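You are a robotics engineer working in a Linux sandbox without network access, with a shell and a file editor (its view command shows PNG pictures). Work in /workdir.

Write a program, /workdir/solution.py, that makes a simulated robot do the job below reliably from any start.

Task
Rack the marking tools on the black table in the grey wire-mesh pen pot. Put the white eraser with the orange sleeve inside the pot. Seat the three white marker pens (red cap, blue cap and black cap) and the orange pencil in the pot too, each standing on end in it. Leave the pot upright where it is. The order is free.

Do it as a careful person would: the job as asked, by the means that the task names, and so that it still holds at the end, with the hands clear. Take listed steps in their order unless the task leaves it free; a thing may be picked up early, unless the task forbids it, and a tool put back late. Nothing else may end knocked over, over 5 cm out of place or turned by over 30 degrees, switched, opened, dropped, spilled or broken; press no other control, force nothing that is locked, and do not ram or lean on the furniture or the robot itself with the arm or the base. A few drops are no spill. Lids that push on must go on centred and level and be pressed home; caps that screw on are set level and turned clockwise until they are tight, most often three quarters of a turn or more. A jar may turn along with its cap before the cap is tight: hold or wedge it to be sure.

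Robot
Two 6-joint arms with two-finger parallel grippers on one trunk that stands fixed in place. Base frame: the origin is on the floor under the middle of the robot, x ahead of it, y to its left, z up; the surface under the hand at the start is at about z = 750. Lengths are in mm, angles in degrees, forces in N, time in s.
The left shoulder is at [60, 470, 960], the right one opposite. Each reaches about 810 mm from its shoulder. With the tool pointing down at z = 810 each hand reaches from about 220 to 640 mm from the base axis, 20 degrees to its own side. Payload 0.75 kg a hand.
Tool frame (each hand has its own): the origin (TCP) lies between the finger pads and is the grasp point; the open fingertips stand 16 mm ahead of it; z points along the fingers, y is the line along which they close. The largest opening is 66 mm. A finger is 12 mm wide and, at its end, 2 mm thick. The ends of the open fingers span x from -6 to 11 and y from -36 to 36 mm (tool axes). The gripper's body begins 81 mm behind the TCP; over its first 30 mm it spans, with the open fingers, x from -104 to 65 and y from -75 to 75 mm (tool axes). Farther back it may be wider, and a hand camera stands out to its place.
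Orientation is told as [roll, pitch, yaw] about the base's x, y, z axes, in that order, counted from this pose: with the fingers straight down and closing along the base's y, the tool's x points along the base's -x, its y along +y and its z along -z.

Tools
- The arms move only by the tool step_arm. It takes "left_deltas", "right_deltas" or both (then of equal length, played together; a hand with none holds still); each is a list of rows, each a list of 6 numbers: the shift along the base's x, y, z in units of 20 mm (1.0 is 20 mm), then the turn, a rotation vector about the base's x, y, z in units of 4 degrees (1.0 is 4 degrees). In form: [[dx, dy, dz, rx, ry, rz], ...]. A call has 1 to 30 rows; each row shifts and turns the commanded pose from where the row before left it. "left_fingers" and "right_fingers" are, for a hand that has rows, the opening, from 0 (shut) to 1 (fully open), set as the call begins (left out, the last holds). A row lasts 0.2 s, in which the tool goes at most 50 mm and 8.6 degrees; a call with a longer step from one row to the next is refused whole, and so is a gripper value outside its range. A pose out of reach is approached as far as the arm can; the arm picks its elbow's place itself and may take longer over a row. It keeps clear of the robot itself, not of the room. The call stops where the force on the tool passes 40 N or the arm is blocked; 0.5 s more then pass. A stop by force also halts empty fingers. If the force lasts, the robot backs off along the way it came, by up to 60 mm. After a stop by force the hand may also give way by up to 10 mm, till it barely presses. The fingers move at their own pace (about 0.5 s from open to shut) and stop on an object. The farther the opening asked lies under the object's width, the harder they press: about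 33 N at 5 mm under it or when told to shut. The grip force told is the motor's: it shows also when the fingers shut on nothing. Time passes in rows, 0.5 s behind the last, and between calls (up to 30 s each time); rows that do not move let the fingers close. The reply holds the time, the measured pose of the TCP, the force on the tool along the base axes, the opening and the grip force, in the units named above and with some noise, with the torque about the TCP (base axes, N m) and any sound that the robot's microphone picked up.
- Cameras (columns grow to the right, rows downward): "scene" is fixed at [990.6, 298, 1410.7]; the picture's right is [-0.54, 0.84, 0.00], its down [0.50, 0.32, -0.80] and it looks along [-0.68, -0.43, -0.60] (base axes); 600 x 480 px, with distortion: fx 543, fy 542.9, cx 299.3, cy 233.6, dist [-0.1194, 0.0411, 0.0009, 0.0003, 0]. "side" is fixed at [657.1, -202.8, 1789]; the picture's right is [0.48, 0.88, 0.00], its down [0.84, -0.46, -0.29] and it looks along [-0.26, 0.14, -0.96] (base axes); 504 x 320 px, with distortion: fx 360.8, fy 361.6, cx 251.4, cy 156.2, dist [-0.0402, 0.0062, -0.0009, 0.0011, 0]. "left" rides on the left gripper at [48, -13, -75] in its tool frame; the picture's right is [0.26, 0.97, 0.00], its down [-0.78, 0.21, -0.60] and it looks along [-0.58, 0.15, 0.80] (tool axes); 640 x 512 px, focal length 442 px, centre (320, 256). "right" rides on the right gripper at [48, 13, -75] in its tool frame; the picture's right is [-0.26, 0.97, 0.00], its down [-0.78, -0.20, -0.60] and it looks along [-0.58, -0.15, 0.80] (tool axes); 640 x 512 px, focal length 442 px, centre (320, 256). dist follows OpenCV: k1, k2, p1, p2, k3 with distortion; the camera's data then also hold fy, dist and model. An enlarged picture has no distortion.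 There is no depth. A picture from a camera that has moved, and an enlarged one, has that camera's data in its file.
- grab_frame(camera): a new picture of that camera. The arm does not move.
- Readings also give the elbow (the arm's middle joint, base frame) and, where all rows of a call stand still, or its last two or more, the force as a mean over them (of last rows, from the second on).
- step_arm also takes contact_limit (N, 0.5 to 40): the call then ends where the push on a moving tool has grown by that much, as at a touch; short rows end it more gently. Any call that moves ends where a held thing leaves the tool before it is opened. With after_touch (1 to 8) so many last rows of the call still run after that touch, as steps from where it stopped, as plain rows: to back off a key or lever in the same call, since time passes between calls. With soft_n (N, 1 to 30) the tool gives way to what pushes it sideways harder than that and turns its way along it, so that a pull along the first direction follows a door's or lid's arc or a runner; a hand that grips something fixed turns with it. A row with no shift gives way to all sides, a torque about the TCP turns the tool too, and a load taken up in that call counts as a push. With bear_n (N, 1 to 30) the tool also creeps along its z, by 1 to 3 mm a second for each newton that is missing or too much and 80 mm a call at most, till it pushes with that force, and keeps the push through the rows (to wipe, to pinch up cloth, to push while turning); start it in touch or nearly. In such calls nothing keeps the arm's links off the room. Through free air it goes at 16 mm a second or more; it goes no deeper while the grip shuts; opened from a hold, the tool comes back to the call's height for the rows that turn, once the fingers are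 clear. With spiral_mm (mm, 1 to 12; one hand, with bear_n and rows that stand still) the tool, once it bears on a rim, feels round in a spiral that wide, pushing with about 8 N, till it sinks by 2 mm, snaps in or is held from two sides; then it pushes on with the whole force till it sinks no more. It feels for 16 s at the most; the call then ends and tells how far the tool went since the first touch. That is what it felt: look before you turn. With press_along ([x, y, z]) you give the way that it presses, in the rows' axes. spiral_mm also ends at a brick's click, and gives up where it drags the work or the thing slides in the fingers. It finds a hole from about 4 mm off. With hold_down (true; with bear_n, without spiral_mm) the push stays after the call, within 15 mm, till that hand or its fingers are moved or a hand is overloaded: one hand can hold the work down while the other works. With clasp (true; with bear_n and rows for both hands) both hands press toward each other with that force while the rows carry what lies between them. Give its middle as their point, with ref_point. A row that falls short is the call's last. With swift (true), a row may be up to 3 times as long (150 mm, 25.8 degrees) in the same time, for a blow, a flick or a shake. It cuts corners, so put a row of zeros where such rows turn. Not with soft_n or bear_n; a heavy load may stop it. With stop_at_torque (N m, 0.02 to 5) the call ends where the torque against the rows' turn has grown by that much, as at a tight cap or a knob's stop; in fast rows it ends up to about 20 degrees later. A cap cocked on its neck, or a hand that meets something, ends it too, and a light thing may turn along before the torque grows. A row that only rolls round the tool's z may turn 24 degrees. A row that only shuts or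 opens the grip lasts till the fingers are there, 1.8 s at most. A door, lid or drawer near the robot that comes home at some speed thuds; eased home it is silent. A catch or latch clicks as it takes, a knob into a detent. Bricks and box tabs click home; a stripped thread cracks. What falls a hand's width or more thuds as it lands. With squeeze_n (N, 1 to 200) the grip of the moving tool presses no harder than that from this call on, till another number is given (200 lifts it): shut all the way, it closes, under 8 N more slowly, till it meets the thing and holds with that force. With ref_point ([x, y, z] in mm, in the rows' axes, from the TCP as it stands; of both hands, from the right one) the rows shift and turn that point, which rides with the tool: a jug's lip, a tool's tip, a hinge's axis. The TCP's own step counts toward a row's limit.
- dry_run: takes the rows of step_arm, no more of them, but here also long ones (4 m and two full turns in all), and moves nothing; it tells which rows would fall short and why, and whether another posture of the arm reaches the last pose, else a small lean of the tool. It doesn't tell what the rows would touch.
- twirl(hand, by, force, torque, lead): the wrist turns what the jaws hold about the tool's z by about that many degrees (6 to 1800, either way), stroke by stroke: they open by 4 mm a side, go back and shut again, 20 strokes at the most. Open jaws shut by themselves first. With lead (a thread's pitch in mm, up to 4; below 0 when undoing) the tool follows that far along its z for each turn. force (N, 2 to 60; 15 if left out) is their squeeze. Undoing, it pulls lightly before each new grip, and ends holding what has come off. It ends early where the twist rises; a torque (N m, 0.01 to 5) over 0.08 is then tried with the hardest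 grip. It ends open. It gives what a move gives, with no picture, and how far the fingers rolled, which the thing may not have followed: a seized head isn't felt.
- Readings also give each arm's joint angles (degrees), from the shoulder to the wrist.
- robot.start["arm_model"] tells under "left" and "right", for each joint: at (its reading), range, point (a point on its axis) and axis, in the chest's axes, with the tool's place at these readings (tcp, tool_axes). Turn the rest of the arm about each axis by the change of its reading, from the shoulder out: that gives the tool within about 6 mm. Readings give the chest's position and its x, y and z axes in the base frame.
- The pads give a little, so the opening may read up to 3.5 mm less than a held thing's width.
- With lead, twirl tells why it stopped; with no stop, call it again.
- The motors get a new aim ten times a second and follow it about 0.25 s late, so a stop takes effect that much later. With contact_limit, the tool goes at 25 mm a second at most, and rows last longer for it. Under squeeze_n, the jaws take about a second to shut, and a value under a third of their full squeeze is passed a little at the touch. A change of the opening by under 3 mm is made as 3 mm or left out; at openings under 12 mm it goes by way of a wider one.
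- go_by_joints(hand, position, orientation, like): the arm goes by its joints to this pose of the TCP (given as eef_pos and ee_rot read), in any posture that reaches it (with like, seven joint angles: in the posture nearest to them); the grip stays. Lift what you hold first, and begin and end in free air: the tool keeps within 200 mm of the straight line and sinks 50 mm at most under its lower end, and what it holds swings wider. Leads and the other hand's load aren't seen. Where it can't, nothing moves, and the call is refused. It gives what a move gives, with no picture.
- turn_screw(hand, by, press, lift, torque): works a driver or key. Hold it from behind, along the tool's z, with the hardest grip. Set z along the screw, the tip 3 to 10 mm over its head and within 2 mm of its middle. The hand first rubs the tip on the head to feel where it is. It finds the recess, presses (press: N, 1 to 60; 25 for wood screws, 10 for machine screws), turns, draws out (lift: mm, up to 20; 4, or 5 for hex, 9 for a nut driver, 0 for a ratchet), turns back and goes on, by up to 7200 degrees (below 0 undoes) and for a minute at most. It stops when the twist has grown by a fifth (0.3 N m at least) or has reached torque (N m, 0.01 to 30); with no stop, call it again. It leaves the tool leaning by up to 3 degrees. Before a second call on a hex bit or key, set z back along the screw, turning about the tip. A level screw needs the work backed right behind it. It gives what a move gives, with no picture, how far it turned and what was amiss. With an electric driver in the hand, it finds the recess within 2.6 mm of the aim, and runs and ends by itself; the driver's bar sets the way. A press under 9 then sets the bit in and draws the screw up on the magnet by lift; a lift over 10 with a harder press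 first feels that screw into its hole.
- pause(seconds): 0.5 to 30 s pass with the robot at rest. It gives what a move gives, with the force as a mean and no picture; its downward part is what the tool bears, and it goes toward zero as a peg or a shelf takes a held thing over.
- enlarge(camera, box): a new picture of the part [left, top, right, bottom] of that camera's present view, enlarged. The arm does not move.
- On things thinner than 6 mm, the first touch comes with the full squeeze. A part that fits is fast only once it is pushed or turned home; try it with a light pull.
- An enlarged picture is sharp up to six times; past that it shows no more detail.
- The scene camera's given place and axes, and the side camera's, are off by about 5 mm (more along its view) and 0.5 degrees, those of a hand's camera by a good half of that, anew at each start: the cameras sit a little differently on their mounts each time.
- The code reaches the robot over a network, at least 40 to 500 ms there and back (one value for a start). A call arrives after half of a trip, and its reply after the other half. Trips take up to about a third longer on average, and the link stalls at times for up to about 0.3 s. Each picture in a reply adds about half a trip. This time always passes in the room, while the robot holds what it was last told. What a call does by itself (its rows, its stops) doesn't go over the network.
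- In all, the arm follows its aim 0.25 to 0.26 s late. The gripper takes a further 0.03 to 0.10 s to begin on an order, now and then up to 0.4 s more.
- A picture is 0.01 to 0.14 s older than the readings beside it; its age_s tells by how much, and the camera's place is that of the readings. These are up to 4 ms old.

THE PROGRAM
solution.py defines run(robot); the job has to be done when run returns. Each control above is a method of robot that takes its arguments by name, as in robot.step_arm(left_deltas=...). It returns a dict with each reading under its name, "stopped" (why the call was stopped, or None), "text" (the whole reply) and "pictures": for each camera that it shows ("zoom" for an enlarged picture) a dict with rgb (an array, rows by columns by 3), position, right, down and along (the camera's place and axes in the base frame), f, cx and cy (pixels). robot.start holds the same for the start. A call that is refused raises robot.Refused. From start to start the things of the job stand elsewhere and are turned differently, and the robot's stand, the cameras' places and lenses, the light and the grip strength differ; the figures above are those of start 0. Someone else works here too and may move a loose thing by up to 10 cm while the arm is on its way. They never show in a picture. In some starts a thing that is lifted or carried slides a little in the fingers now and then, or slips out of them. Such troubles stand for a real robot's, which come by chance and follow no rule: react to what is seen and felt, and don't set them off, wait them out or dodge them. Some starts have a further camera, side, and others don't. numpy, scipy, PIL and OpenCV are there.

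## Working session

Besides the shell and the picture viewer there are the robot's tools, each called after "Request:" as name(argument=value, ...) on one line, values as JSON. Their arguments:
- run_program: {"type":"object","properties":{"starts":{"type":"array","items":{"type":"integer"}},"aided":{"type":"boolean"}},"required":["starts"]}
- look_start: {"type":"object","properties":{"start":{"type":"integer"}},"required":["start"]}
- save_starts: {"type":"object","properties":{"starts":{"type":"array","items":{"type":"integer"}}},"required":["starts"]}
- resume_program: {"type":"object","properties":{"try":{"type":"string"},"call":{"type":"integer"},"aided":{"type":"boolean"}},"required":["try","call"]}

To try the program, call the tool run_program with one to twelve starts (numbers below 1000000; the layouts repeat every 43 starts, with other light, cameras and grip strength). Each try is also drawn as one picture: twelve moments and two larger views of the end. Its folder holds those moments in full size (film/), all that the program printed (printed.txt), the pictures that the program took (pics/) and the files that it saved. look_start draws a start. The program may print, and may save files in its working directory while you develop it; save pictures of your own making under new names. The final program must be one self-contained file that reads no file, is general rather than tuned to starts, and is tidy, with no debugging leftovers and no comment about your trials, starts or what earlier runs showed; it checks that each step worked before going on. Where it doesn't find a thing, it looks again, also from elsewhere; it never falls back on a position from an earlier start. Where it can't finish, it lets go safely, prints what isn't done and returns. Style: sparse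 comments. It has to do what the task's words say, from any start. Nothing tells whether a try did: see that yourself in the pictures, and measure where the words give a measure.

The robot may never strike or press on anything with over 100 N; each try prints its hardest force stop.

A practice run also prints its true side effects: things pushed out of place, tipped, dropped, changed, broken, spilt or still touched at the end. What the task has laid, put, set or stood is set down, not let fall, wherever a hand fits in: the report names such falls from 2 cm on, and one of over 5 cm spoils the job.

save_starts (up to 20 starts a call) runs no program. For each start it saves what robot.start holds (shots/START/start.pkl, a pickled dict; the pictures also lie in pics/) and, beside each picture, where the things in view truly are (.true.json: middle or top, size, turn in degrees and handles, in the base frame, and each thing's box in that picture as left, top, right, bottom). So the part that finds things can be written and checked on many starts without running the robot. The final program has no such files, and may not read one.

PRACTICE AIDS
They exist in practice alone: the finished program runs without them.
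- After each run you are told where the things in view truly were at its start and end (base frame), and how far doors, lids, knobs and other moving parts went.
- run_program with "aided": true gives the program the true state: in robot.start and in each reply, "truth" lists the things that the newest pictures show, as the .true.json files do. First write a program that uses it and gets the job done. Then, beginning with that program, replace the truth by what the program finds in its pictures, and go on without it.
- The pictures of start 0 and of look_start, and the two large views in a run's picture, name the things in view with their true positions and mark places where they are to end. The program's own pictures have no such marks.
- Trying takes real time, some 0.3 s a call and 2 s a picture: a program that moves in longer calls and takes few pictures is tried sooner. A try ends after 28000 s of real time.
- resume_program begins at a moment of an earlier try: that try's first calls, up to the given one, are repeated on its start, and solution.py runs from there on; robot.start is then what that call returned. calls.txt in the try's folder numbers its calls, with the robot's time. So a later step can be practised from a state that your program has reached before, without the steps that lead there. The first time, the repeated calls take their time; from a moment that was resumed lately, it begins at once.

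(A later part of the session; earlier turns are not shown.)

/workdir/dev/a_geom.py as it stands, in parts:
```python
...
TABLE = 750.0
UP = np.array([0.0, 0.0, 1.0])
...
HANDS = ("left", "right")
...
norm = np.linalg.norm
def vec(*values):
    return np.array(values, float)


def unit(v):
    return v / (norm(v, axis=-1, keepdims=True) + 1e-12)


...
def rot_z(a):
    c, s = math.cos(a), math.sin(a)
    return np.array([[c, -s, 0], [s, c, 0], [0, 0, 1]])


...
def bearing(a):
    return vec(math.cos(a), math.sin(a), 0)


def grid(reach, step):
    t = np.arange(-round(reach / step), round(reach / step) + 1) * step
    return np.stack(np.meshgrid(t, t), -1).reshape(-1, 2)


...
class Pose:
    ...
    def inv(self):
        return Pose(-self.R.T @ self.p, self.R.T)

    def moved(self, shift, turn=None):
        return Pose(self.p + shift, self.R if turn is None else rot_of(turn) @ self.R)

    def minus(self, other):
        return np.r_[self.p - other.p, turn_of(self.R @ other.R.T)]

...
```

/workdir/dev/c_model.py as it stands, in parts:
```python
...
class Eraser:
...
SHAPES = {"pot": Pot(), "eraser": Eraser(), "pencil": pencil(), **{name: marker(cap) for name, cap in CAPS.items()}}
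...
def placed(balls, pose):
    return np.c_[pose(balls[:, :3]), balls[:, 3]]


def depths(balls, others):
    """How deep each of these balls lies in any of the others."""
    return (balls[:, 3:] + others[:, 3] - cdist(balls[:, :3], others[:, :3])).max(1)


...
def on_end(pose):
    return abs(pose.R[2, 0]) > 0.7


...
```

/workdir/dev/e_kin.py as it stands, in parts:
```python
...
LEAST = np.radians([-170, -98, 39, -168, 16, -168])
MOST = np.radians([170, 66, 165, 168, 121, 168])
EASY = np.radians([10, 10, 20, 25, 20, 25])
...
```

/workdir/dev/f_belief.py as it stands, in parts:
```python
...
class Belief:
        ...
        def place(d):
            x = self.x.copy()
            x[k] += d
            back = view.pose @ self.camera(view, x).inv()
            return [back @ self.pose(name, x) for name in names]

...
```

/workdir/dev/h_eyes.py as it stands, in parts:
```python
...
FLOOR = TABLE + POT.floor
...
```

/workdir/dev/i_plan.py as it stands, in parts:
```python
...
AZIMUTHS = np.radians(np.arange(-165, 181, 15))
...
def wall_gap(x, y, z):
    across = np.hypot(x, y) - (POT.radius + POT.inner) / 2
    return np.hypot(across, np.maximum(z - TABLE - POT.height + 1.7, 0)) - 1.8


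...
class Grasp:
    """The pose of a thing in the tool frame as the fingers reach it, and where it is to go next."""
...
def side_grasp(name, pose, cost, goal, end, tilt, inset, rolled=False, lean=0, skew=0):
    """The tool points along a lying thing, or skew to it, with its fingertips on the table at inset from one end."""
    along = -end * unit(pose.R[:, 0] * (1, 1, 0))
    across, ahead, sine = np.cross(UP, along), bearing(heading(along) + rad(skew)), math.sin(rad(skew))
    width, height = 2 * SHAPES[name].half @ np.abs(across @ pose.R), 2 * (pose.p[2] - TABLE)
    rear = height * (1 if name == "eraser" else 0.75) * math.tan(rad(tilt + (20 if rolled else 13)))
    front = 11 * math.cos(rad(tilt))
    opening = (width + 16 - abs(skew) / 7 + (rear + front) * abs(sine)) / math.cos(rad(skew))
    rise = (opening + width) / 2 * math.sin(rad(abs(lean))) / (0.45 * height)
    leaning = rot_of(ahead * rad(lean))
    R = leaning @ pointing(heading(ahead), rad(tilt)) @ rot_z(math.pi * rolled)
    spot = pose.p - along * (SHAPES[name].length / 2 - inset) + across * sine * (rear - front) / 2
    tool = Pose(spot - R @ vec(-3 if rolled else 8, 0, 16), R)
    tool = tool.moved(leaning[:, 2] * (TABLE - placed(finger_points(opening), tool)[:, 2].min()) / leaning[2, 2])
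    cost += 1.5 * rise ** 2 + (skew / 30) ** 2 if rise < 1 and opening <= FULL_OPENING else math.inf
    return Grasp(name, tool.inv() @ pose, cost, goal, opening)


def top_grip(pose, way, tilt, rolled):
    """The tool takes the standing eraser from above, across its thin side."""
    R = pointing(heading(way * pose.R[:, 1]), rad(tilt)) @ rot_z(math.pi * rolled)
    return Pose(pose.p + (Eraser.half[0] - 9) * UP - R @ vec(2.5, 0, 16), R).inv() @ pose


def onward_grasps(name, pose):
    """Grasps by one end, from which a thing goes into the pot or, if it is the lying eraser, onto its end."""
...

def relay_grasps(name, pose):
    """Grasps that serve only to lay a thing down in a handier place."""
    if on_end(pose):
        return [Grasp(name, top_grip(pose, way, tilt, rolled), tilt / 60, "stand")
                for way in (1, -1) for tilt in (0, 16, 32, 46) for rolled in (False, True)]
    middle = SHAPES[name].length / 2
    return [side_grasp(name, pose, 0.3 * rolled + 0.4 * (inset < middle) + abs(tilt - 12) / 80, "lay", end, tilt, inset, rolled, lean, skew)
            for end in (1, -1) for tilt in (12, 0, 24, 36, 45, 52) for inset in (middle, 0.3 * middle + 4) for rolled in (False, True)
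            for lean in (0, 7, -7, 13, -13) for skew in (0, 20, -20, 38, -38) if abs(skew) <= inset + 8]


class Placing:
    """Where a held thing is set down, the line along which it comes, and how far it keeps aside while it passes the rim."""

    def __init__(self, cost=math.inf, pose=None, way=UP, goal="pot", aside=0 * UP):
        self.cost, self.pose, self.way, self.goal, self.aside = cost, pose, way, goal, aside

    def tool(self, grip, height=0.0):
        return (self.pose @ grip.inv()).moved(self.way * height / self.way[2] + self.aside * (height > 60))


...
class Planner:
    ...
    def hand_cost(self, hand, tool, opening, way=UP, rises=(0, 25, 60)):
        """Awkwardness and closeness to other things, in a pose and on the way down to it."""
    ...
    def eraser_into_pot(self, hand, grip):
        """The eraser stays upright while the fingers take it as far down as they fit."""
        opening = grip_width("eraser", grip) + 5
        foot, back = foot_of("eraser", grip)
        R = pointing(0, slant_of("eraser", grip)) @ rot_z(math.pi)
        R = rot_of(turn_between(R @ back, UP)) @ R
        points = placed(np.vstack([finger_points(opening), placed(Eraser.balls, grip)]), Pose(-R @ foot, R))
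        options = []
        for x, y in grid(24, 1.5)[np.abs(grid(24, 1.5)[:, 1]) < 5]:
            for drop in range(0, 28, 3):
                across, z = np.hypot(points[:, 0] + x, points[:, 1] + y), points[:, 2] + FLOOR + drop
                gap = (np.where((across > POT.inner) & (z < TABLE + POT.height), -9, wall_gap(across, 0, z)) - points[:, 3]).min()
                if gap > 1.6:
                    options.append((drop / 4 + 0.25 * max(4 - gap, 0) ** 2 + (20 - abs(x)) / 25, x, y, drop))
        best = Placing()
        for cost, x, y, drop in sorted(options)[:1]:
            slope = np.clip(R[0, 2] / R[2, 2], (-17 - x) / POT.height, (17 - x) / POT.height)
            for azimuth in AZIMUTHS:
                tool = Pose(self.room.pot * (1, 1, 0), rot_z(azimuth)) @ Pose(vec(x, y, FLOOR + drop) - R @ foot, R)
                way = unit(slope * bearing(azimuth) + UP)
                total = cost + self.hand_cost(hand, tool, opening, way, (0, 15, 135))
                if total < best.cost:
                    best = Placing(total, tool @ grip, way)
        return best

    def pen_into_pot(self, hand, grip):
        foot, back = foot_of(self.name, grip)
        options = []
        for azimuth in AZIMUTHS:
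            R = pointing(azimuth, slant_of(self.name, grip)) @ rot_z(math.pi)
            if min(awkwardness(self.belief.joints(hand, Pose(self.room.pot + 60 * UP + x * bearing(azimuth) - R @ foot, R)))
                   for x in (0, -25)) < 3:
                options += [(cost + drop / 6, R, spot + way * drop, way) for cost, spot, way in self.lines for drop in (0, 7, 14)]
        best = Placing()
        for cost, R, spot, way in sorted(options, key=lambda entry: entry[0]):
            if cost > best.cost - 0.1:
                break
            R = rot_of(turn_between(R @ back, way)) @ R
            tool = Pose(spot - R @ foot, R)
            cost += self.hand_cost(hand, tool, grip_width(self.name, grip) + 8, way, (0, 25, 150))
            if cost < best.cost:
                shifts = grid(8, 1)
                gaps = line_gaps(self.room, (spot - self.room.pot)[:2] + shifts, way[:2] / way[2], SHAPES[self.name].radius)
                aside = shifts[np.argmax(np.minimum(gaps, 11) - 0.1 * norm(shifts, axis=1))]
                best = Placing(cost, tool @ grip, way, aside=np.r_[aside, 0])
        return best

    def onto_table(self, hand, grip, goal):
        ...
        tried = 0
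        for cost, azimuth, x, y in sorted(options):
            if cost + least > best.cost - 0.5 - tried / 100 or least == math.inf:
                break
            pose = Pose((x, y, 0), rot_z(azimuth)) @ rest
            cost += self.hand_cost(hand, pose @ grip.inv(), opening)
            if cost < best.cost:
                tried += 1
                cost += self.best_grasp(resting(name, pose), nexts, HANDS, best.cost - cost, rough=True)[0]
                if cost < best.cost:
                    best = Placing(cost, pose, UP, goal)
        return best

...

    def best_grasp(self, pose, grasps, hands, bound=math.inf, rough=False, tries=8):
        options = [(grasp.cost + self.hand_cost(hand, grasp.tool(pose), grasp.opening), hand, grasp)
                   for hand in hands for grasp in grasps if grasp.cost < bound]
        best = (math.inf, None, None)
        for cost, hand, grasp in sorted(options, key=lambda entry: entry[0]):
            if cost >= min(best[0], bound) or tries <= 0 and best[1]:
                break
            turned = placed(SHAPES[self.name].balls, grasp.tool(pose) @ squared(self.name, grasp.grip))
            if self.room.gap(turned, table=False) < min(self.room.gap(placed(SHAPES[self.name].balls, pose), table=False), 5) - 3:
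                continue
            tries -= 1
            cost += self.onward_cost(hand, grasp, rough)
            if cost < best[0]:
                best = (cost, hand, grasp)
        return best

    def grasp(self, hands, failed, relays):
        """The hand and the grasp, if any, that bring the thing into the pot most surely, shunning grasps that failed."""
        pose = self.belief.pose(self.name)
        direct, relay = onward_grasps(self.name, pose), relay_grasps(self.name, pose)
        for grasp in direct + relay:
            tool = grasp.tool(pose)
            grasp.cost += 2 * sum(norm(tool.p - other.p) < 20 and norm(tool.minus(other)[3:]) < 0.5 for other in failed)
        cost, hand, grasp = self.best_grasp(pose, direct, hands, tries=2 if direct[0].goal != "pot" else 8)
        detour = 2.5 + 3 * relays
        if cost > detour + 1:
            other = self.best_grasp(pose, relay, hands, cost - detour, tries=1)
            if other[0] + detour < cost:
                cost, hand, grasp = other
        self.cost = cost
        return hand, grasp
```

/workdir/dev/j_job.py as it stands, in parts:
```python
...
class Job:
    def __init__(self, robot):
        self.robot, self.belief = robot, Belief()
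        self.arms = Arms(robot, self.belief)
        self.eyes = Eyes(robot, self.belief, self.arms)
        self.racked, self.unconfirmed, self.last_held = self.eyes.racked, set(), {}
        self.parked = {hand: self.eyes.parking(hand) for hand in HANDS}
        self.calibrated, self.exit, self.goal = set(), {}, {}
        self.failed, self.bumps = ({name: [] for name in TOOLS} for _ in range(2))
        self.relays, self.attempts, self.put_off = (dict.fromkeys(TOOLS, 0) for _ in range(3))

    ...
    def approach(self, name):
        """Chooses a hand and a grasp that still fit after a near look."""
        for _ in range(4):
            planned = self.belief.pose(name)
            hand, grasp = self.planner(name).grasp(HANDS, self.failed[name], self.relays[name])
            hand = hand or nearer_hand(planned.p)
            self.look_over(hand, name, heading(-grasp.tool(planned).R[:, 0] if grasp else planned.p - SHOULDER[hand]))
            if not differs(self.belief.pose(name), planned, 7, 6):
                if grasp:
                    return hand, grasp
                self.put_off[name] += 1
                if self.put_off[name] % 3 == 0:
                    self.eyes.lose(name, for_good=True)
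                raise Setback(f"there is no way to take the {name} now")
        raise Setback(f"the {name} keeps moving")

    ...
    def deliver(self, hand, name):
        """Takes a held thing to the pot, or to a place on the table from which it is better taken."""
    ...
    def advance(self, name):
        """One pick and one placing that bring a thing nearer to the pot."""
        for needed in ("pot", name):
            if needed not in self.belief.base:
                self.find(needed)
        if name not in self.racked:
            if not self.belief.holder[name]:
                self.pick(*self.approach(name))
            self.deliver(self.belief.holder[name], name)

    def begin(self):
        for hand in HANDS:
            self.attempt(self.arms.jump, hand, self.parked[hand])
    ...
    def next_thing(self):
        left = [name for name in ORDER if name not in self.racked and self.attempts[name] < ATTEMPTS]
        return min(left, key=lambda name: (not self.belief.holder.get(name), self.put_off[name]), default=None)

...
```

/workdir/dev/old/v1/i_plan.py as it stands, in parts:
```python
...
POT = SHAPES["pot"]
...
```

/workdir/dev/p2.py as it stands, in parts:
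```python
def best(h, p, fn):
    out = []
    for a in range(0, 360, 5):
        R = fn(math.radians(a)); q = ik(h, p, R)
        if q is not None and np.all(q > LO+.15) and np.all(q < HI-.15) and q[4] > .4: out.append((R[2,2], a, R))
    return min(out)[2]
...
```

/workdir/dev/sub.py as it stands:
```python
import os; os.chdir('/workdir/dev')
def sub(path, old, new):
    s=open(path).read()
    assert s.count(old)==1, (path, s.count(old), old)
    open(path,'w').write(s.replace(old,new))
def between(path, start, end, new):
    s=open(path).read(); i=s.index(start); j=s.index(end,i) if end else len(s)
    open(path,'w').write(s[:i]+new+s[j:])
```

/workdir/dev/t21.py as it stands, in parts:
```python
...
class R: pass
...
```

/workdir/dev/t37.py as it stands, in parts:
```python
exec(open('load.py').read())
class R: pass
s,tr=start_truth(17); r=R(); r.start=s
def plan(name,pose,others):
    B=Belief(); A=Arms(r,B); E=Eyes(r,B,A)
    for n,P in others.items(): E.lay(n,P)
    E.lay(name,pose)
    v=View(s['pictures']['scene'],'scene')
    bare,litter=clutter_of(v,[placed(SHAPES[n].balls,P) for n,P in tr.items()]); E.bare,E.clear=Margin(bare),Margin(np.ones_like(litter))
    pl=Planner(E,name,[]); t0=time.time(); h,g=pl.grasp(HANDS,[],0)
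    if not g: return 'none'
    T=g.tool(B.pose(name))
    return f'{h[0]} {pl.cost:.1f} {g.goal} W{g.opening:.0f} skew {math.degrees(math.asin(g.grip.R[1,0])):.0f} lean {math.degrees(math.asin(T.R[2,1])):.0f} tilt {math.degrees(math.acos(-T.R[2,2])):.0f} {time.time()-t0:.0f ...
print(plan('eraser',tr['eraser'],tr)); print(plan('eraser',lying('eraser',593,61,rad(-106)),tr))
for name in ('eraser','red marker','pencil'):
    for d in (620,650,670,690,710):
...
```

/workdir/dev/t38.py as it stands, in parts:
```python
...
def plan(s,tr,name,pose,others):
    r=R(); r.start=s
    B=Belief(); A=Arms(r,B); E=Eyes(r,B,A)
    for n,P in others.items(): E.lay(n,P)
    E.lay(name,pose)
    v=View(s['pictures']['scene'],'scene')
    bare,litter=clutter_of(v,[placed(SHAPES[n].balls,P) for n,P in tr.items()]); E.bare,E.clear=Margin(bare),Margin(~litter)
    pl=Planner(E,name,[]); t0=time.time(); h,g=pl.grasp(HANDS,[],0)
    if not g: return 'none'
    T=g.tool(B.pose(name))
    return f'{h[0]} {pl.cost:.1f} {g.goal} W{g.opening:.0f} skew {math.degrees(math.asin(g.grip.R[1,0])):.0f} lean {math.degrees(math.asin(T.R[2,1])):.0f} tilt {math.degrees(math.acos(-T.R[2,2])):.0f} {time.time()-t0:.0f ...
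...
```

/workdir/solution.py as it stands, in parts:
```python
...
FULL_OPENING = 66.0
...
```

```bash
cd /workdir/dev && python3 - <<'EOF'
from sub import *
sub('e_kin.py','MOST = np.radians([170, 66,','MOST = np.radians([170, 68.5,')
sub('i_plan.py','''(width + 16 - abs(skew) / 7 + (rear''','''(width + 16 - max(abs(skew) / 7, abs(lean) / 3) + (rear''')
sub('i_plan.py','''    cost += 1.5 * rise ** 2 + (skew / 30) ** 2 if rise < 1 and opening <= FULL_OPENING else math.inf
    return Grasp(name, tool.inv() @ pose, cost, goal, opening)''','''    holds = rise < (1.5 if name == "eraser" else 1) and opening <= FULL_OPENING
    return Grasp(name, tool.inv() @ pose, cost + 1.5 * rise ** 3 + (skew / 30) ** 2 if holds else math.inf, goal, opening)''')
between('i_plan.py','def relay_grasps(','class Placing','''def relay_grasps(name, pose, tilts=(0, 12, 24, 36, 47), leans=(0, 8), skews=(0, 20)):
    """Grasps that serve only to lay a thing down in a handier place."""
    if on_end(pose):
        return [Grasp(name, top_grip(pose, way, tilt, rolled), tilt / 60, "stand")
                for way in (1, -1) for tilt in tilts for rolled in (False, True)]
    middle = SHAPES[name].length / 2
    leans, skews = ({sign * angle for angle in angles for sign in (1, -1)} for angles in (leans, skews))
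    ways = itertools.product((1, -1), tilts, (middle, 0.3 * middle + 2), (False, True), leans, skews)
    return [side_grasp(name, pose, 0.3 * rolled + 0.4 * (inset < middle) + abs(tilt - 12) / 80, "lay", end, tilt, inset, rolled, lean, skew)
            for end, tilt, inset, rolled, lean, skew in ways if abs(skew) < 2 * inset]


''')
between('i_plan.py','        direct, relay = onward_grasps(',None,'''
        def fresh(grasps):
            for grasp in grasps:
                tool = grasp.tool(pose)
                grasp.cost += 2 * sum(norm(tool.p - other.p) < 20 and norm(tool.minus(other)[3:]) < 0.5 for other in failed)
            return grasps

        direct = fresh(onward_grasps(self.name, pose))
        cost, hand, grasp = self.best_grasp(pose, direct, HANDS, tries=2 if direct[0].goal != "pot" else 8)
        detour = 2.5 + 3 * relays
        for tolerable, angles in ((1, ()), (5, ((0, 8, 16, 24, 32, 40, 45, 49, 52), (0, 6, 12, 16), (0, 10, 20, 30, 38)))):
            if cost > detour + tolerable:
                other = self.best_grasp(pose, fresh(relay_grasps(self.name, pose, *angles)), HANDS, cost - detour, tries=1)
                if other[0] + detour < cost:
                    cost, hand, grasp = other[0] + detour, *other[1:]
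        self.cost = cost
        return hand, grasp
''')
sub('i_plan.py','def grasp(self, hands, failed, relays):','def grasp(self, failed, relays):')
sub('j_job.py','.grasp(HANDS, self.failed','.grasp(self.failed')
sub('i_plan.py','def best_grasp(self, pose, grasps, hands, bound','def best_grasp(self, pose, grasps, bound')
sub('i_plan.py','for hand in hands for grasp in grasps','for hand in HANDS for grasp in grasps')
sub('i_plan.py','nexts, HANDS, best.cost','nexts, best.cost')
sub('i_plan.py','direct, HANDS, tries','direct, tries')
sub('i_plan.py','*angles)), HANDS, cost','*angles)), cost')
for f in ('t21.py','t38.py','t37.py'):
    s=open(f).read().replace('grasp(HANDS,','grasp('); open(f,'w').write(s)
EOF
(python3 t38.py 0 > /tmp/o0 & python3 t38.py 1 > /tmp/o1; wait); head -3 /tmp/o0; cat /tmp/o0 /tmp/o1 | grep -E "none|lean -?[1-9]|skew -?[1-9]"
```

```text
r 7.1 lay W48 skew -20 lean 0 tilt 47 0s
r 10.1 lay W40 skew -10 lean -12 tilt 53 1s
0 eraser [ 601. -154.] yaw 15 d 627 pot 106: r 7.1 lay W34 skew 0 lean 12 tilt 20 1s
r 7.1 lay W48 skew -20 lean 0 tilt 47 0s
r 10.1 lay W40 skew -10 lean -12 tilt 53 1s
0 eraser [ 601. -154.] yaw 15 d 627 pot 106: r 7.1 lay W34 skew 0 lean 12 tilt 20 1s
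0 eraser [598. -98.] yaw -164 d 654 pot 101: none
0 eraser [637. -88.] yaw 1 d 692 pot 142: r 12.1 lay W58 skew -38 lean 0 tilt 32 1s
4 black marker [557. -70.] yaw -135 d 638 pot 320: r 3.1 lay W31 skew -0 lean -8 tilt 25 0s
6 red marker [621. 225.] yaw -117 d 612 pot 162: l 4.0 lay W41 skew -20 lean -8 tilt 25 0s
8 red marker [664. 363.] yaw -86 d 613 pot 236: l 4.7 lay W31 skew -0 lean 8 tilt 25 0s
12 eraser [585.  47.] yaw 84 d 674 pot 196: l 5.0 lay W48 skew 20 lean 0 tilt 47 0s
14 red marker [608.  48.] yaw 87 d 692 pot 109: l 4.3 lay W42 skew 20 lean 8 tilt 37 0s
20 eraser [528.  25.] yaw -80 d 645 pot 116: r 4.9 lay W48 skew -20 lean 0 tilt 47 0s
20 red marker [758. 241.] yaw 124 d 734 pot 210: l 5.9 lay W44 skew 20 lean 0 tilt 47 0s
20 black marker [647. -73.] yaw 66 d 709 pot 212: r 3.9 lay W31 skew -0 lean -8 tilt 37 0s
22 red marker [609. 239.] yaw 60 d 596 pot 251: l 3.2 lay W31 skew 0 lean -8 tilt 14 0s
24 eraser [562. -80.] yaw 115 d 636 pot 194: r 7.3 lay W44 skew 20 lean -8 tilt 25 0s
26 eraser [ 564. -156.] yaw 46 d 594 pot 101: r 4.6 lay W44 skew -20 lean 0 tilt 24 0s
1 eraser [ 609. -132.] yaw 153 d 645 pot 291: r 5.9 lay W35 skew 0 lean 8 tilt 48 8s
9 eraser [544. 182.] yaw -69 d 563 pot 95: l 5.7 lay W35 skew -0 lean -8 tilt 14 0s
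13 eraser [643. 126.] yaw 93 d 676 pot 187: l 5.1 lay W48 skew 20 lean 0 tilt 47 0s
17 eraser [601.  66.] yaw 28 d 675 pot 110: l 6.1 lay W48 skew 20 lean -8 tilt 48 0s
17 eraser [579. 100.] yaw 106 d 637 pot 88: l 10.5 lay W33 skew -0 lean 16 tilt 18 2s
21 eraser [ 576. -198.] yaw 138 d 583 pot 121: r 4.8 lay W35 skew -0 lean 8 tilt 8 0s
21 eraser [ 592. -158.] yaw 103 d 617 pot 107: r 4.5 lay W46 skew 20 lean 0 tilt 36 0s
21 red marker [585. 132.] yaw 76 d 624 pot 251: l 3.9 lay W42 skew 20 lean 0 tilt 36 0s
23 eraser [ 548. -156.] yaw -54 d 580 pot 319: r 4.9 lay W35 skew -0 lean 8 tilt 14 0s
23 red marker [626. 243.] yaw 172 d 610 pot 134: l 3.3 lay W31 skew -0 lean -8 tilt 14 0s
27 eraser [510. -57.] yaw 48 d 611 pot 119: r 5.5 lay W44 skew -20 lean 0 tilt 24 0s
27 eraser [488. -36.] yaw -14 d 610 pot 92: r 7.2 lay W55 skew -38 lean -6 tilt 17 2s
27 eraser [538.   6.] yaw -118 d 667 pot 139: r 5.3 lay W48 skew 20 lean 0 tilt 47 0s
```

```bash
cd /workdir/dev && python3 - <<'EOF'
from sub import *
between('i_plan.py','        options = []\n        for x, y in grid(24, 1.5)','    def pen_into_pot(','''        options = {}
        for x, y in grid(24, 1.5)[np.abs(grid(24, 1.5)[:, 1]) < 5]:
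            for drop in range(0, 43, 3):
                across, z = np.hypot(points[:, 0] + x, points[:, 1] + y), points[:, 2] + FLOOR + drop
                gap = (np.where((across > POT.inner) & (z < TABLE + POT.height), -9, wall_gap(across, 0, z)) - points[:, 3]).min()
                if gap > 1.6:
                    cost = drop / 4 + 0.25 * max(4 - gap, 0) ** 2 + (20 - abs(x)) / 25
                    options.setdefault((x // 8, drop // 9), []).append((cost, x, y, drop))
        best = Placing()
        for cost, x, y, drop in sorted(map(min, options.values())):
            slope = np.clip(R[0, 2] / R[2, 2], (-17 - x) / POT.height, (17 - x) / POT.height)
            for azimuth in AZIMUTHS if best.pose is None else ():
                tool = Pose(self.room.pot * (1, 1, 0), rot_z(azimuth)) @ Pose(vec(x, y, FLOOR + drop) - R @ foot, R)
                way = unit(slope * bearing(azimuth) + UP)
                total = cost + self.hand_cost(hand, tool, opening, way, (0, 15, 135))
                swept = np.vstack([placed(Eraser.balls, (tool @ grip).moved(rise * way)) for rise in (0, 60)])
                if total < best.cost and depths(swept, self.room.balls).max() < -1:
                    best = Placing(total, tool @ grip, way)
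        return best

''')
sub('j_job.py','''                self.put_off[name] += 1
''','''                self.waiting.add(name)
                self.put_off[name] += 1
''')
sub('j_job.py','self.calibrated, self.exit, self.goal = set(), {}, {}','self.calibrated, self.waiting, self.exit, self.goal = set(), set(), {}, {}')
sub('j_job.py','''            self.deliver(self.belief.holder[name], name)

''','''            self.deliver(self.belief.holder[name], name)
            self.waiting.clear()

''')
sub('j_job.py','self.put_off[name]), default=None)','name in self.waiting), default=None)')
EOF
(python3 t21.py 0 2 4 6 8 10 12 14 16 18 20 22 24 26 28 > /tmp/o0 & python3 t21.py 1 3 5 7 9 11 13 15 17 19 21 23 25 27 29 > /tmp/o1; wait); grep -c FAIL /tmp/o0 /tmp/o1; grep -h erase /tmp/o0 /tmp/o1 | cut -c1-220
```

```text
/tmp/o0:0
/tmp/o1:0
   erase | r 5.4 sl54 lay 1.4 [ 570. -240.] 0s | r 1.1 sl48 stand 1.1 [ 570. -240.] 3s | r 1.0 sl-8 pot 1.0 foot [4. 4. 0.] top [4. 4.] az 45 fg 3.5 gap 19.5 1s
   erase | l 4.0 sl-114 lay 1.3 [510.  60.] 0s | l 1.9 sl55 stand 1.5 [480.  60.] 3s | l 1.5 sl-16 pot 1.5 foot [12.  7.  3.] top [12.  7.] az 30 fg 3.6 gap 12.0 1s
   erase | r 1.2 sl48 stand 1.2 [390.  60.] 3s | l 1.0 sl-8 pot 1.0 foot [0. 6. 0.] top [0. 6.] az 90 fg 3.5 gap 19.4 1s
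   erase | l 1.3 sl48 stand 1.3 [450.  60.] 3s | l 1.1 sl-8 pot 1.0 foot [6. 0. 0.] top [6. 0.] az -0 fg 3.5 gap 19.4 1s
   erase | l 2.3 sl55 stand 2.0 [390. -30.] 5s | l 1.5 sl-16 pot 1.5 foot [  0. -14.   3.] top [  0. -14.] az -90 fg 3.6 gap 11.9 1s
   erase | r 2.3 sl48 stand 1.5 [ 450. -360.] 3s | r 1.0 sl-8 pot 1.0 foot [6. 0. 0.] top [6. 0.] az -0 fg 3.5 gap 19.4 1s
   erase | l 4.7 sl54 lay 1.7 [570.  90.] 0s | l 1.6 sl48 stand 1.6 [540. 120.] 3s | l 1.5 sl-16 pot 1.5 foot [  0. -14.   3.] top [  0. -14.] az -90 fg 3.6 gap 11.9 1s
   erase | r 5.7 sl-102 lay 3.2 [ 510. -210.] 5s | r 3.8 sl48 stand 3.8 [ 510. -210.] 9s | r 3.8 sl-31 pot 3.8 foot [15. 15. 12.] top [15. 15.] az 45 fg 4.1 gap 4.5 1s
   erase | r 1.5 sl55 stand 1.2 [ 390. -210.] 3s | r 1.1 sl-8 pot 1.1 foot [4. 4. 0.] top [4. 4.] az 45 fg 3.5 gap 19.5 1s
   erase | r 2.0 sl55 stand 1.7 [420.   0.] 3s | l 1.5 sl-16 pot 1.5 foot [12. -7.  3.] top [12. -7.] az -30 fg 3.6 gap 12.0 1s
   erase | l 4.3 sl55 stand 3.0 [480.   0.] 4s | l 2.2 sl-23 pot 2.2 foot [ 18. -10.   3.] top [ 18. -10.] az -30 fg 2.2 gap 4.4 1s
   erase | r 4.5 sl55 stand 3.2 [ 480. -300.] 10s | r 2.9 sl-23 pot 2.9 foot [15. 15.  3.] top [15. 15.] az 45 fg 2.2 gap 4.5 1s
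   erase | r 4.0 sl-102 lay 1.5 [420. -30.] 0s | r 2.3 sl48 stand 1.7 [420. -30.] 3s | l 1.7 sl-16 pot 1.5 foot [12. -7.  3.] top [12. -7.] az -30 fg 3.6 gap 12.0 1s
   erase | r 2.1 sl48 stand 1.6 [ 570. -240.] 3s | r 1.5 sl-16 pot 1.5 foot [12.  7.  3.] top [12.  7.] az 30 fg 3.6 gap 12.0 1s
   erase | r 3.9 sl-102 lay 1.4 [480. -90.] 7s | l 2.1 sl48 stand 1.9 [450. 180.] 6s | l 1.2 sl-8 pot 1.2 foot [ 4. -4.  0.] top [ 4. -4.] az -45 fg 3.5 gap 19.4 1s
   erase | r 3.7 sl48 stand 3.7 [450. -60.] 12s | l 3.3 sl-31 pot 3.3 foot [  0. -21.  12.] top [  0. -21.] az -90 fg 4.1 gap 4.4 1s
   erase | l 4.6 sl-114 lay 1.5 [540.  60.] 0s | l 2.0 sl55 stand 1.7 [510.  60.] 3s | l 1.6 sl-16 pot 1.5 foot [ 10. -10.   3.] top [ 10. -10.] az -45 fg 3.6 gap 11.9 1s
   erase | r 1.3 sl55 stand 1.1 [ 390. -330.] 3s | r 1.0 sl-8 pot 1.0 foot [6. 0. 0.] top [6. 0.] az -0 fg 3.5 gap 19.4 1s
   erase | r 3.0 sl48 stand 1.2 [390.  60.] 3s | l 1.1 sl-8 pot 1.1 foot [ 5. -3.  0.] top [ 5. -3.] az -30 fg 3.5 gap 19.5 1s
   erase | l 4.6 sl-102 lay 1.9 [480.  60.] 0s | r 1.5 sl48 stand 1.3 [480.  60.] 3s | l 1.3 sl-8 pot 1.0 foot [ 4. -4.  0.] top [ 4. -4.] az -45 fg 3.5 gap 19.4 1s
   erase | r 1.3 sl48 stand 1.3 [ 390. -330.] 3s | r 1.0 sl-8 pot 1.0 foot [6. 0. 0.] top [6. 0.] az -0 fg 3.5 gap 19.4 1s
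   erase | l 4.8 sl-102 lay 1.4 [570. 180.] 0s | l 1.5 sl48 stand 1.5 [570. 180.] 3s | l 1.2 sl-8 pot 1.0 foot [6. 0. 0.] top [6. 0.] az 0 fg 3.5 gap 19.4 1s
   erase | r 4.5 sl48 stand 4.0 [ 540. -240.] 15s | r 3.9 sl-31 pot 3.9 foot [15. 15. 12.] top [15. 15.] az 45 fg 4.1 gap 4.5 1s
   erase | r 7.1 sl43 lay 1.4 [510.  60.] 0s | l 3.1 sl48 stand 3.1 [510.  60.] 3s | l 2.7 sl-23 pot 2.7 foot [ 18. -10.   3.] top [ 18. -10.] az -30 fg 2.2 gap 4.4 1s
   erase | r 1.4 sl48 stand 1.1 [ 570. -360.] 2s | r 1.0 sl-8 pot 1.0 foot [4. 4. 0.] top [4. 4.] az 45 fg 3.5 gap 19.5 1s
   erase | r 1.4 sl48 stand 1.4 [ 570. -210.] 2s | r 1.2 sl-8 pot 1.1 foot [4. 4. 0.] top [4. 4.] az 45 fg 3.5 gap 19.5 1s
   erase | r 4.1 sl-102 lay 1.6 [480. -90.] 9s | l 2.7 sl55 stand 2.4 [450.   0.] 6s | l 2.1 sl-23 pot 2.1 foot [18. 10.  3.] top [18. 10.] az 30 fg 2.2 gap 4.4 1s
   erase | l 3.6 sl48 stand 3.6 [390. -60.] 5s | l 3.3 sl-31 pot 3.3 foot [ 18. -10.  12.] top [ 18. -10.] az -30 fg 4.1 gap 4.4 1s
   erase | r 1.8 sl48 stand 1.3 [ 480. -120.] 3s | r 1.1 sl-8 pot 1.1 foot [3. 5. 0.] top [3. 5.] az 60 fg 3.5 gap 19.4 1s
   erase | r 1.2 sl48 stand 1.2 [390.  60.] 3s | l 1.1 sl-8 pot 1.1 foot [ 5. -3.  0.] top [ 5. -3.] az -30 fg 3.5 gap 19.5 1s
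```

```bash
cd /workdir/dev && ls -la && wc -l [a-k]_*.py z_debug.py && cat build.sh && cat z_debug.py
```

```text
total 476
drwxr-xr-x 3 agent agent   4096 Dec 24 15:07 .
drwxr-xr-x 8 agent agent   4096 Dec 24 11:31 ..
-rw-r--r-- 1 agent agent   2352 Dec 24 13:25 a_geom.py
-rw-r--r-- 1 agent agent   3580 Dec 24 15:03 b_view.py
-rwxr-xr-x 1 agent agent    177 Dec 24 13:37 brief.sh
-rwxr-xr-x 1 agent agent    191 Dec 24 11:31 build.sh
-rw-r--r-- 1 agent agent  12489 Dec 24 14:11 c_model.py
-rw-r--r-- 1 agent agent 107599 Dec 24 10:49 cal.pkl
-rw-r--r-- 1 agent agent  13097 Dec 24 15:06 d_search.py
-rw-r--r-- 1 agent agent   4042 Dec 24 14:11 dv.py
-rw-r--r-- 1 agent agent   3090 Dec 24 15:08 e_kin.py
-rw-r--r-- 1 agent agent   5570 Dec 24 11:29 f_belief.py
-rw-r--r-- 1 agent agent   6863 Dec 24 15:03 g_arm.py
-rw-r--r-- 1 agent agent  16540 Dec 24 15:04 h_eyes.py
-rw-r--r-- 1 agent agent  20676 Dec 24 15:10 i_plan.py
-rw-r--r-- 1 agent agent  18042 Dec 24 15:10 j_job.py
-rw-r--r-- 1 agent agent   1518 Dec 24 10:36 kin.py
-rw-r--r-- 1 agent agent    157 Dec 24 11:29 load.py
-rw-r--r-- 1 agent agent   1335 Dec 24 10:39 meas.py
-rw-r--r-- 1 agent agent    961 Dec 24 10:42 meas2.py
-rw-r--r-- 1 agent agent    637 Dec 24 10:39 mont.py
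drwxr-xr-x 5 agent agent   4096 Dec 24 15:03 old
-rw-r--r-- 1 agent agent   1203 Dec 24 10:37 p1.py
-rw-r--r-- 1 agent agent    903 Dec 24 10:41 p2.py
-rw-r--r-- 1 agent agent   1790 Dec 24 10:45 p3.py
-rw-r--r-- 1 agent agent    977 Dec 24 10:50 p4.py
-rw-r--r-- 1 agent agent   1871 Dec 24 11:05 p5.py
-rw-r--r-- 1 agent agent   2675 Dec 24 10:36 probe_lib.py
-rw-r--r-- 1 agent agent    341 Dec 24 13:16 sub.py
-rw-r--r-- 1 agent agent    595 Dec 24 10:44 t1.py
-rw-r--r-- 1 agent agent    756 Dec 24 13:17 t10.py
-rw-r--r-- 1 agent agent    703 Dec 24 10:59 t11.py
-rw-r--r-- 1 agent agent   1300 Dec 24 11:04 t12.py
-rw-r--r-- 1 agent agent    613 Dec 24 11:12 t13.py
-rw-r--r-- 1 agent agent    372 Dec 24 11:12 t14.py
-rw-r--r-- 1 agent agent   1050 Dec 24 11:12 t15.py
-rw-r--r-- 1 agent agent    414 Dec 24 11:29 t16.py
-rw-r--r-- 1 agent agent   1896 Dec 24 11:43 t17.py
-rw-r--r-- 1 agent agent    465 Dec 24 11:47 t18.py
-rw-r--r-- 1 agent agent   1279 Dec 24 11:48 t19.py
-rw-r--r-- 1 agent agent   1398 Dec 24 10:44 t2.py
-rw-r--r-- 1 agent agent    912 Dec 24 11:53 t20.py
-rw-r--r-- 1 agent agent   1480 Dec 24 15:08 t21.py
-rw-r--r-- 1 agent agent    449 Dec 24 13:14 t22.py
-rw-r--r-- 1 agent agent    351 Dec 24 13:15 t23.py
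-rw-r--r-- 1 agent agent    684 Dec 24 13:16 t24.py
-rw-r--r-- 1 agent agent    813 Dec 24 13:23 t25.py
-rw-r--r-- 1 agent agent   1121 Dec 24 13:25 t26.py
-rw-r--r-- 1 agent agent    527 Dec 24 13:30 t27.py
-rw-r--r-- 1 agent agent    779 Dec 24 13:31 t28.py
-rw-r--r-- 1 agent agent    112 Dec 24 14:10 t29.py
-rw-r--r-- 1 agent agent   1382 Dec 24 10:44 t3.py
-rw-r--r-- 1 agent agent    451 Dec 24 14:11 t30.py
-rw-r--r-- 1 agent agent    670 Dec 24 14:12 t31.py
-rw-r--r-- 1 agent agent    611 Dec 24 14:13 t32.py
-rw-r--r-- 1 agent agent    499 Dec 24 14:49 t33.py
-rw-r--r-- 1 agent agent   1095 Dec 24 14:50 t34.py
-rw-r--r-- 1 agent agent   1386 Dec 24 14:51 t35.py
-rw-r--r-- 1 agent agent   1317 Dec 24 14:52 t36.py
-rw-r--r-- 1 agent agent   1091 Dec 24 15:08 t37.py
-rw-r--r-- 1 agent agent   1700 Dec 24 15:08 t38.py
-rw-r--r-- 1 agent agent    981 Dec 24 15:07 t39.py
-rw-r--r-- 1 agent agent   1092 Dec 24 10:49 t4.py
-rw-r--r-- 1 agent agent   1354 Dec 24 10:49 t5.py
-rw-r--r-- 1 agent agent    799 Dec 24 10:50 t6.py
-rw-r--r-- 1 agent agent    763 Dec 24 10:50 t7.py
-rw-r--r-- 1 agent agent   1475 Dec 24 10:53 t8.py
-rw-r--r-- 1 agent agent   1598 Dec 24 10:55 t9.py
-rw-r--r-- 1 agent agent   1259 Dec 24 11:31 x1.py
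-rw-r--r-- 1 agent agent   2653 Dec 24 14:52 x2.py
-rw-r--r-- 1 agent agent   7057 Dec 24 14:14 z_debug.py
    97 a_geom.py
    86 b_view.py
   256 c_model.py
   252 d_search.py
    75 e_kin.py
   129 f_belief.py
   143 g_arm.py
   312 h_eyes.py
   380 i_plan.py
   388 j_job.py
   100 z_debug.py
  2218 total
#!/bin/bash
cd /workdir/dev; cat [a-k]_*.py > ../solution.py
if [ "$1" != final ]; then cat z_debug.py "$@" >> ../solution.py; fi
python3 -m py_compile ../solution.py && wc -l ../solution.py


import sys, pickle, copy, time, traceback
np.set_printoptions(precision=1, suppress=True, linewidth=220, legacy='1.25')
import builtins, io
OUT = io.StringIO()
def print(*a): builtins.print(*a, file=OUT)
KIND = {'pot': 'pen pot', 'eraser': 'eraser', 'pencil': 'orange pencil'}
class Spy:
    def __init__(s, robot):
        s.robot, s.start, s.Refused = robot, robot.start, robot.Refused
        s.n, s.t, s.truth, s.pic, s.log, s.npic = 0, 0, robot.start.get('truth', []), None, [], 0
    def __getattr__(s, name):
        def call(**k):
            o = getattr(s.robot, name)(**k); s.n += 1; s.t = o.get('t', s.t); s.truth = o.get('truth', s.truth)
            if o.get('pictures'):
                (c, p), = list(o['pictures'].items())[:1]; s.npic += 1; s.pic = (s.n, c, {a: b for a, b in p.items() if a != 'rgb'})
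            if o.get('stopped'): print(f'[{s.n}] STOP', o['stopped'])
            extra = [l for l in o['text'].split('\n') if any(w in l.lower() for w in ('sound', 'thud', 'click', 'heard', 'slid', 'left the'))]
            if extra: print(f'[{s.n}] TEXT', extra)
            if 'left_eef_pos' in o: s.last = o
            return o
        return call
def true_of(spy, name, pose):
    c = [t for t in spy.truth if t['name'] == KIND.get(name, 'marker pen')]
    mid = pose.p + (49 * UP if name == 'pot' else 0)
    return min(c, key=lambda t: norm(t['centre'] - mid)) if c else None
def tell(spy, belief, name, P=None):
    P = P or belief.pose(name); t = true_of(spy, name, P)
    if t is None: return f'{name[:3]}@{P.p.round()}' + (f' lean {math.degrees(math.acos(min(1, abs(P.R[2, 0])))):.0f}' if abs(P.R[2, 0]) > .1 else '')
    e = P.p + (49 * UP if name == 'pot' else 0) - t['centre']
    s = f'{name[:3]}{e}'
    if name != 'pot' and (t.get('tilt') or abs(P.R[2, 0]) > .1):
        a = P.R[:, 0] * np.sign(P.R[2, 0]); s += f' az{math.degrees(heading(a)):.0f} el{math.degrees(math.asin(min(1, a[2]))):.0f} (T yaw{t.get("yaw"):.0f} tilt{t.get("tilt")} z{t.get("foot_top_z")[0]:.0f})'
    return s
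def plain(o):
    if isinstance(o, Pose): return ('pose', o.p.copy(), o.R.copy())
    if isinstance(o, dict): return {k: plain(v) for k, v in o.items()}
    return copy.deepcopy(o)
def run(robot):
    spy = Spy(robot); job = Job(spy); B = job.belief; G = globals()
    def hook(obj, name, after=None, before=None):
        f = obj[name] if isinstance(obj, dict) else getattr(obj, name)
        def g(*a, **k):
            if before: before(*a, **k)
            r = f(*a, **k)
            if after: after(r, *a, **k)
            return r
        if isinstance(obj, dict): obj[name] = g
        else: setattr(obj, name, g)
    def snap(r, camera, *a, **k):
        if r is not None:
            r.call = spy.pic[0]
            spy.log.append(dict(pic=spy.pic, npic=spy.npic, camera=camera, belief=plain({k: getattr(B, k) for k in ('x', 'P', 'base', 'holder', 'q', 'mount')}),
                                opening=dict(job.arms.opening), truth=spy.truth, racked=list(job.racked), facing=dict(job.eyes.facing)))
    hook(job.eyes, 'view', snap)
    def seen(r, view, *a, **k):
        if a and a[0] and (a[0] == ["eraser"] or "eraser" not in a[0]) and sys._getframe(2).f_code.co_name == "observe": return
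        print(f'[{view.call}] t={spy.t:.0f} {view.camera}:', '; '.join(tell(spy, B, n) + f' m{Trace(view, n, B.pose(n)).match():.2f}' for n in sorted(r)))
    hook(job.eyes, 'observe', seen); hook(job.eyes, 'discover', seen)
    def pursued(r, views, name, guesses, *a, **k):
        print(f'[{views[0].call}] pursue n={len(guesses)} score {r[0]:.2f}', tell(spy, B, name, r[1]), 'moved', (r[1].p - guesses[0].p), f'{math.degrees(norm(turn_between(r[1].R[:, 0], guesses[0].R[:, 0]))):.0f}deg',
              ' '.join(f'{v.camera[:2]}:{Trace(v, name, r[1]).match():.2f}/{Trace(v, name, r[1]).in_sight():.1f}' for v in views))
    hook(G, 'pursue', pursued)
    hook(job.arms, 'go', lambda r, hand, goal, *a, **k: print(f'[{spy.n}] go {goal.p.round()} miss {r:.1f} off {B.tool(hand).p - goal.p} w {job.arms.opening[hand]} F {spy.last.get(hand + "_ft_force")}'))
    hook(job.arms, 'touch_down', lambda r, hand, goal: print(f'[{spy.n}] touch {B.tool(hand).p[2] - goal.p[2]:.1f} Fz {job.arms.borne[hand]}'))
    hook(job.arms, 'grip', lambda r, hand, w: print(f'[{spy.n}] grip {w:.0f} -> {r} tool {B.tool(hand).p} lowest {placed(finger_points(r), B.tool(hand))[:, 2].min():.1f}'))
    hook(job, 'travel', lambda r, hand, goal, *a, **k: print(f'[{spy.n}] travel {hand} {np.degrees(goal).round()} err {np.degrees(np.abs(B.q[hand] - goal)).max():.1f}'))
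    hook(job, 'advance', before=lambda name, *a: print('=====', name))
    hook(job, 'recover', before=lambda: print('!!!!! RECOVER', spy.n))
    def grasped(r, self, *a):
        hand, g = r
        if not g: return print('plan none')
        T = g.tool(B.pose(g.name))
        print(f'plan {hand} cost {self.cost:.1f} {g.goal} slant {math.degrees(slant_of(g.name, g.grip)):.0f} tool {T.p.round()} az {math.degrees(heading(-T.R[:, 0])):.0f} cpu {time.process_time() - t0:.0f}')
    hook(Planner, 'grasp', grasped)
    def lowering(hand, name, P, top):
        f, t = ends(name, P.pose); o = B.pose('pot').p + 4 * UP if P.goal == 'pot' else 0
        print(f'lower {P.goal} cost {P.cost:.1f} foot {f - o} top {t - o} az {math.degrees(heading(P.tool(B.own_pose(name)).R[:, 2])):.0f}')
    hook(job, 'lower', before=lowering)
    def reviewed(r, hand, *a):
        tp = true_of(spy, 'pot', B.pose('pot'))
        for t in spy.truth if tp else ():
            d = np.array(t['centre'], float) - tp['centre']
            if norm(d[:2]) < 60: print('   TRUE', t['name'], d if t is not tp else t['centre'], 'yaw', t['yaw'], 'tilt', t['tilt'], t['foot_top_z'])
    hook(job, 'rack', reviewed); hook(job.eyes, 'strays', lambda r, v: print('strays', r))
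    moves = []
    hook(job.arms, 'send', lambda r, hand, tools, *a, **k: moves.append((spy.n, hand, [solve(hand, t) for t in tools], B.q[hand].copy(), r, job.held(hand), spy.last.get(hand + '_ft_force'))))
    hook(job.arms, 'jump', lambda r, hand, q: (moves.append((spy.n, hand, [q], B.q[hand].copy(), 'jump', None, None)), print(f'[{spy.n}] jump', hand)))
    hook(job.eyes, 'lay', lambda r, name, pose, *a: print('lay', name, pose.p))
    if 'extra' in G: extra(job, spy, hook)
    t0 = time.process_time()
    try: job.run()
    except Exception: print(traceback.format_exc())
    print('cpu', round(time.process_time() - t0), 'calls', spy.n, 'pictures', len(spy.log), 'attempts', job.attempts)
    for h in HANDS: k = B.x[B.slot[h]]; print(h, np.degrees(k[:6]), k[6:9], k[15:18], 'sd', np.sqrt(np.diag(B.P))[B.slot[h]][15:18])
    for c in job.eyes.fixed: k = B.x[B.slot[c]]; print(c, k[:3], np.degrees(k[3:]))
    open('dbg.txt', 'w').write(OUT.getvalue())
    builtins.print(' | '.join(l[:70] for l in OUT.getvalue().split('\n') if l.startswith(('the ', 'there ', 'something', 'Not ', 'The ', 'Traceback', 'cpu')) or 'TEXT' in l)[-700:])
    pickle.dump(spy.log, open('log.pkl', 'wb')); pickle.dump(moves, open('moves.pkl', 'wb'))
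```

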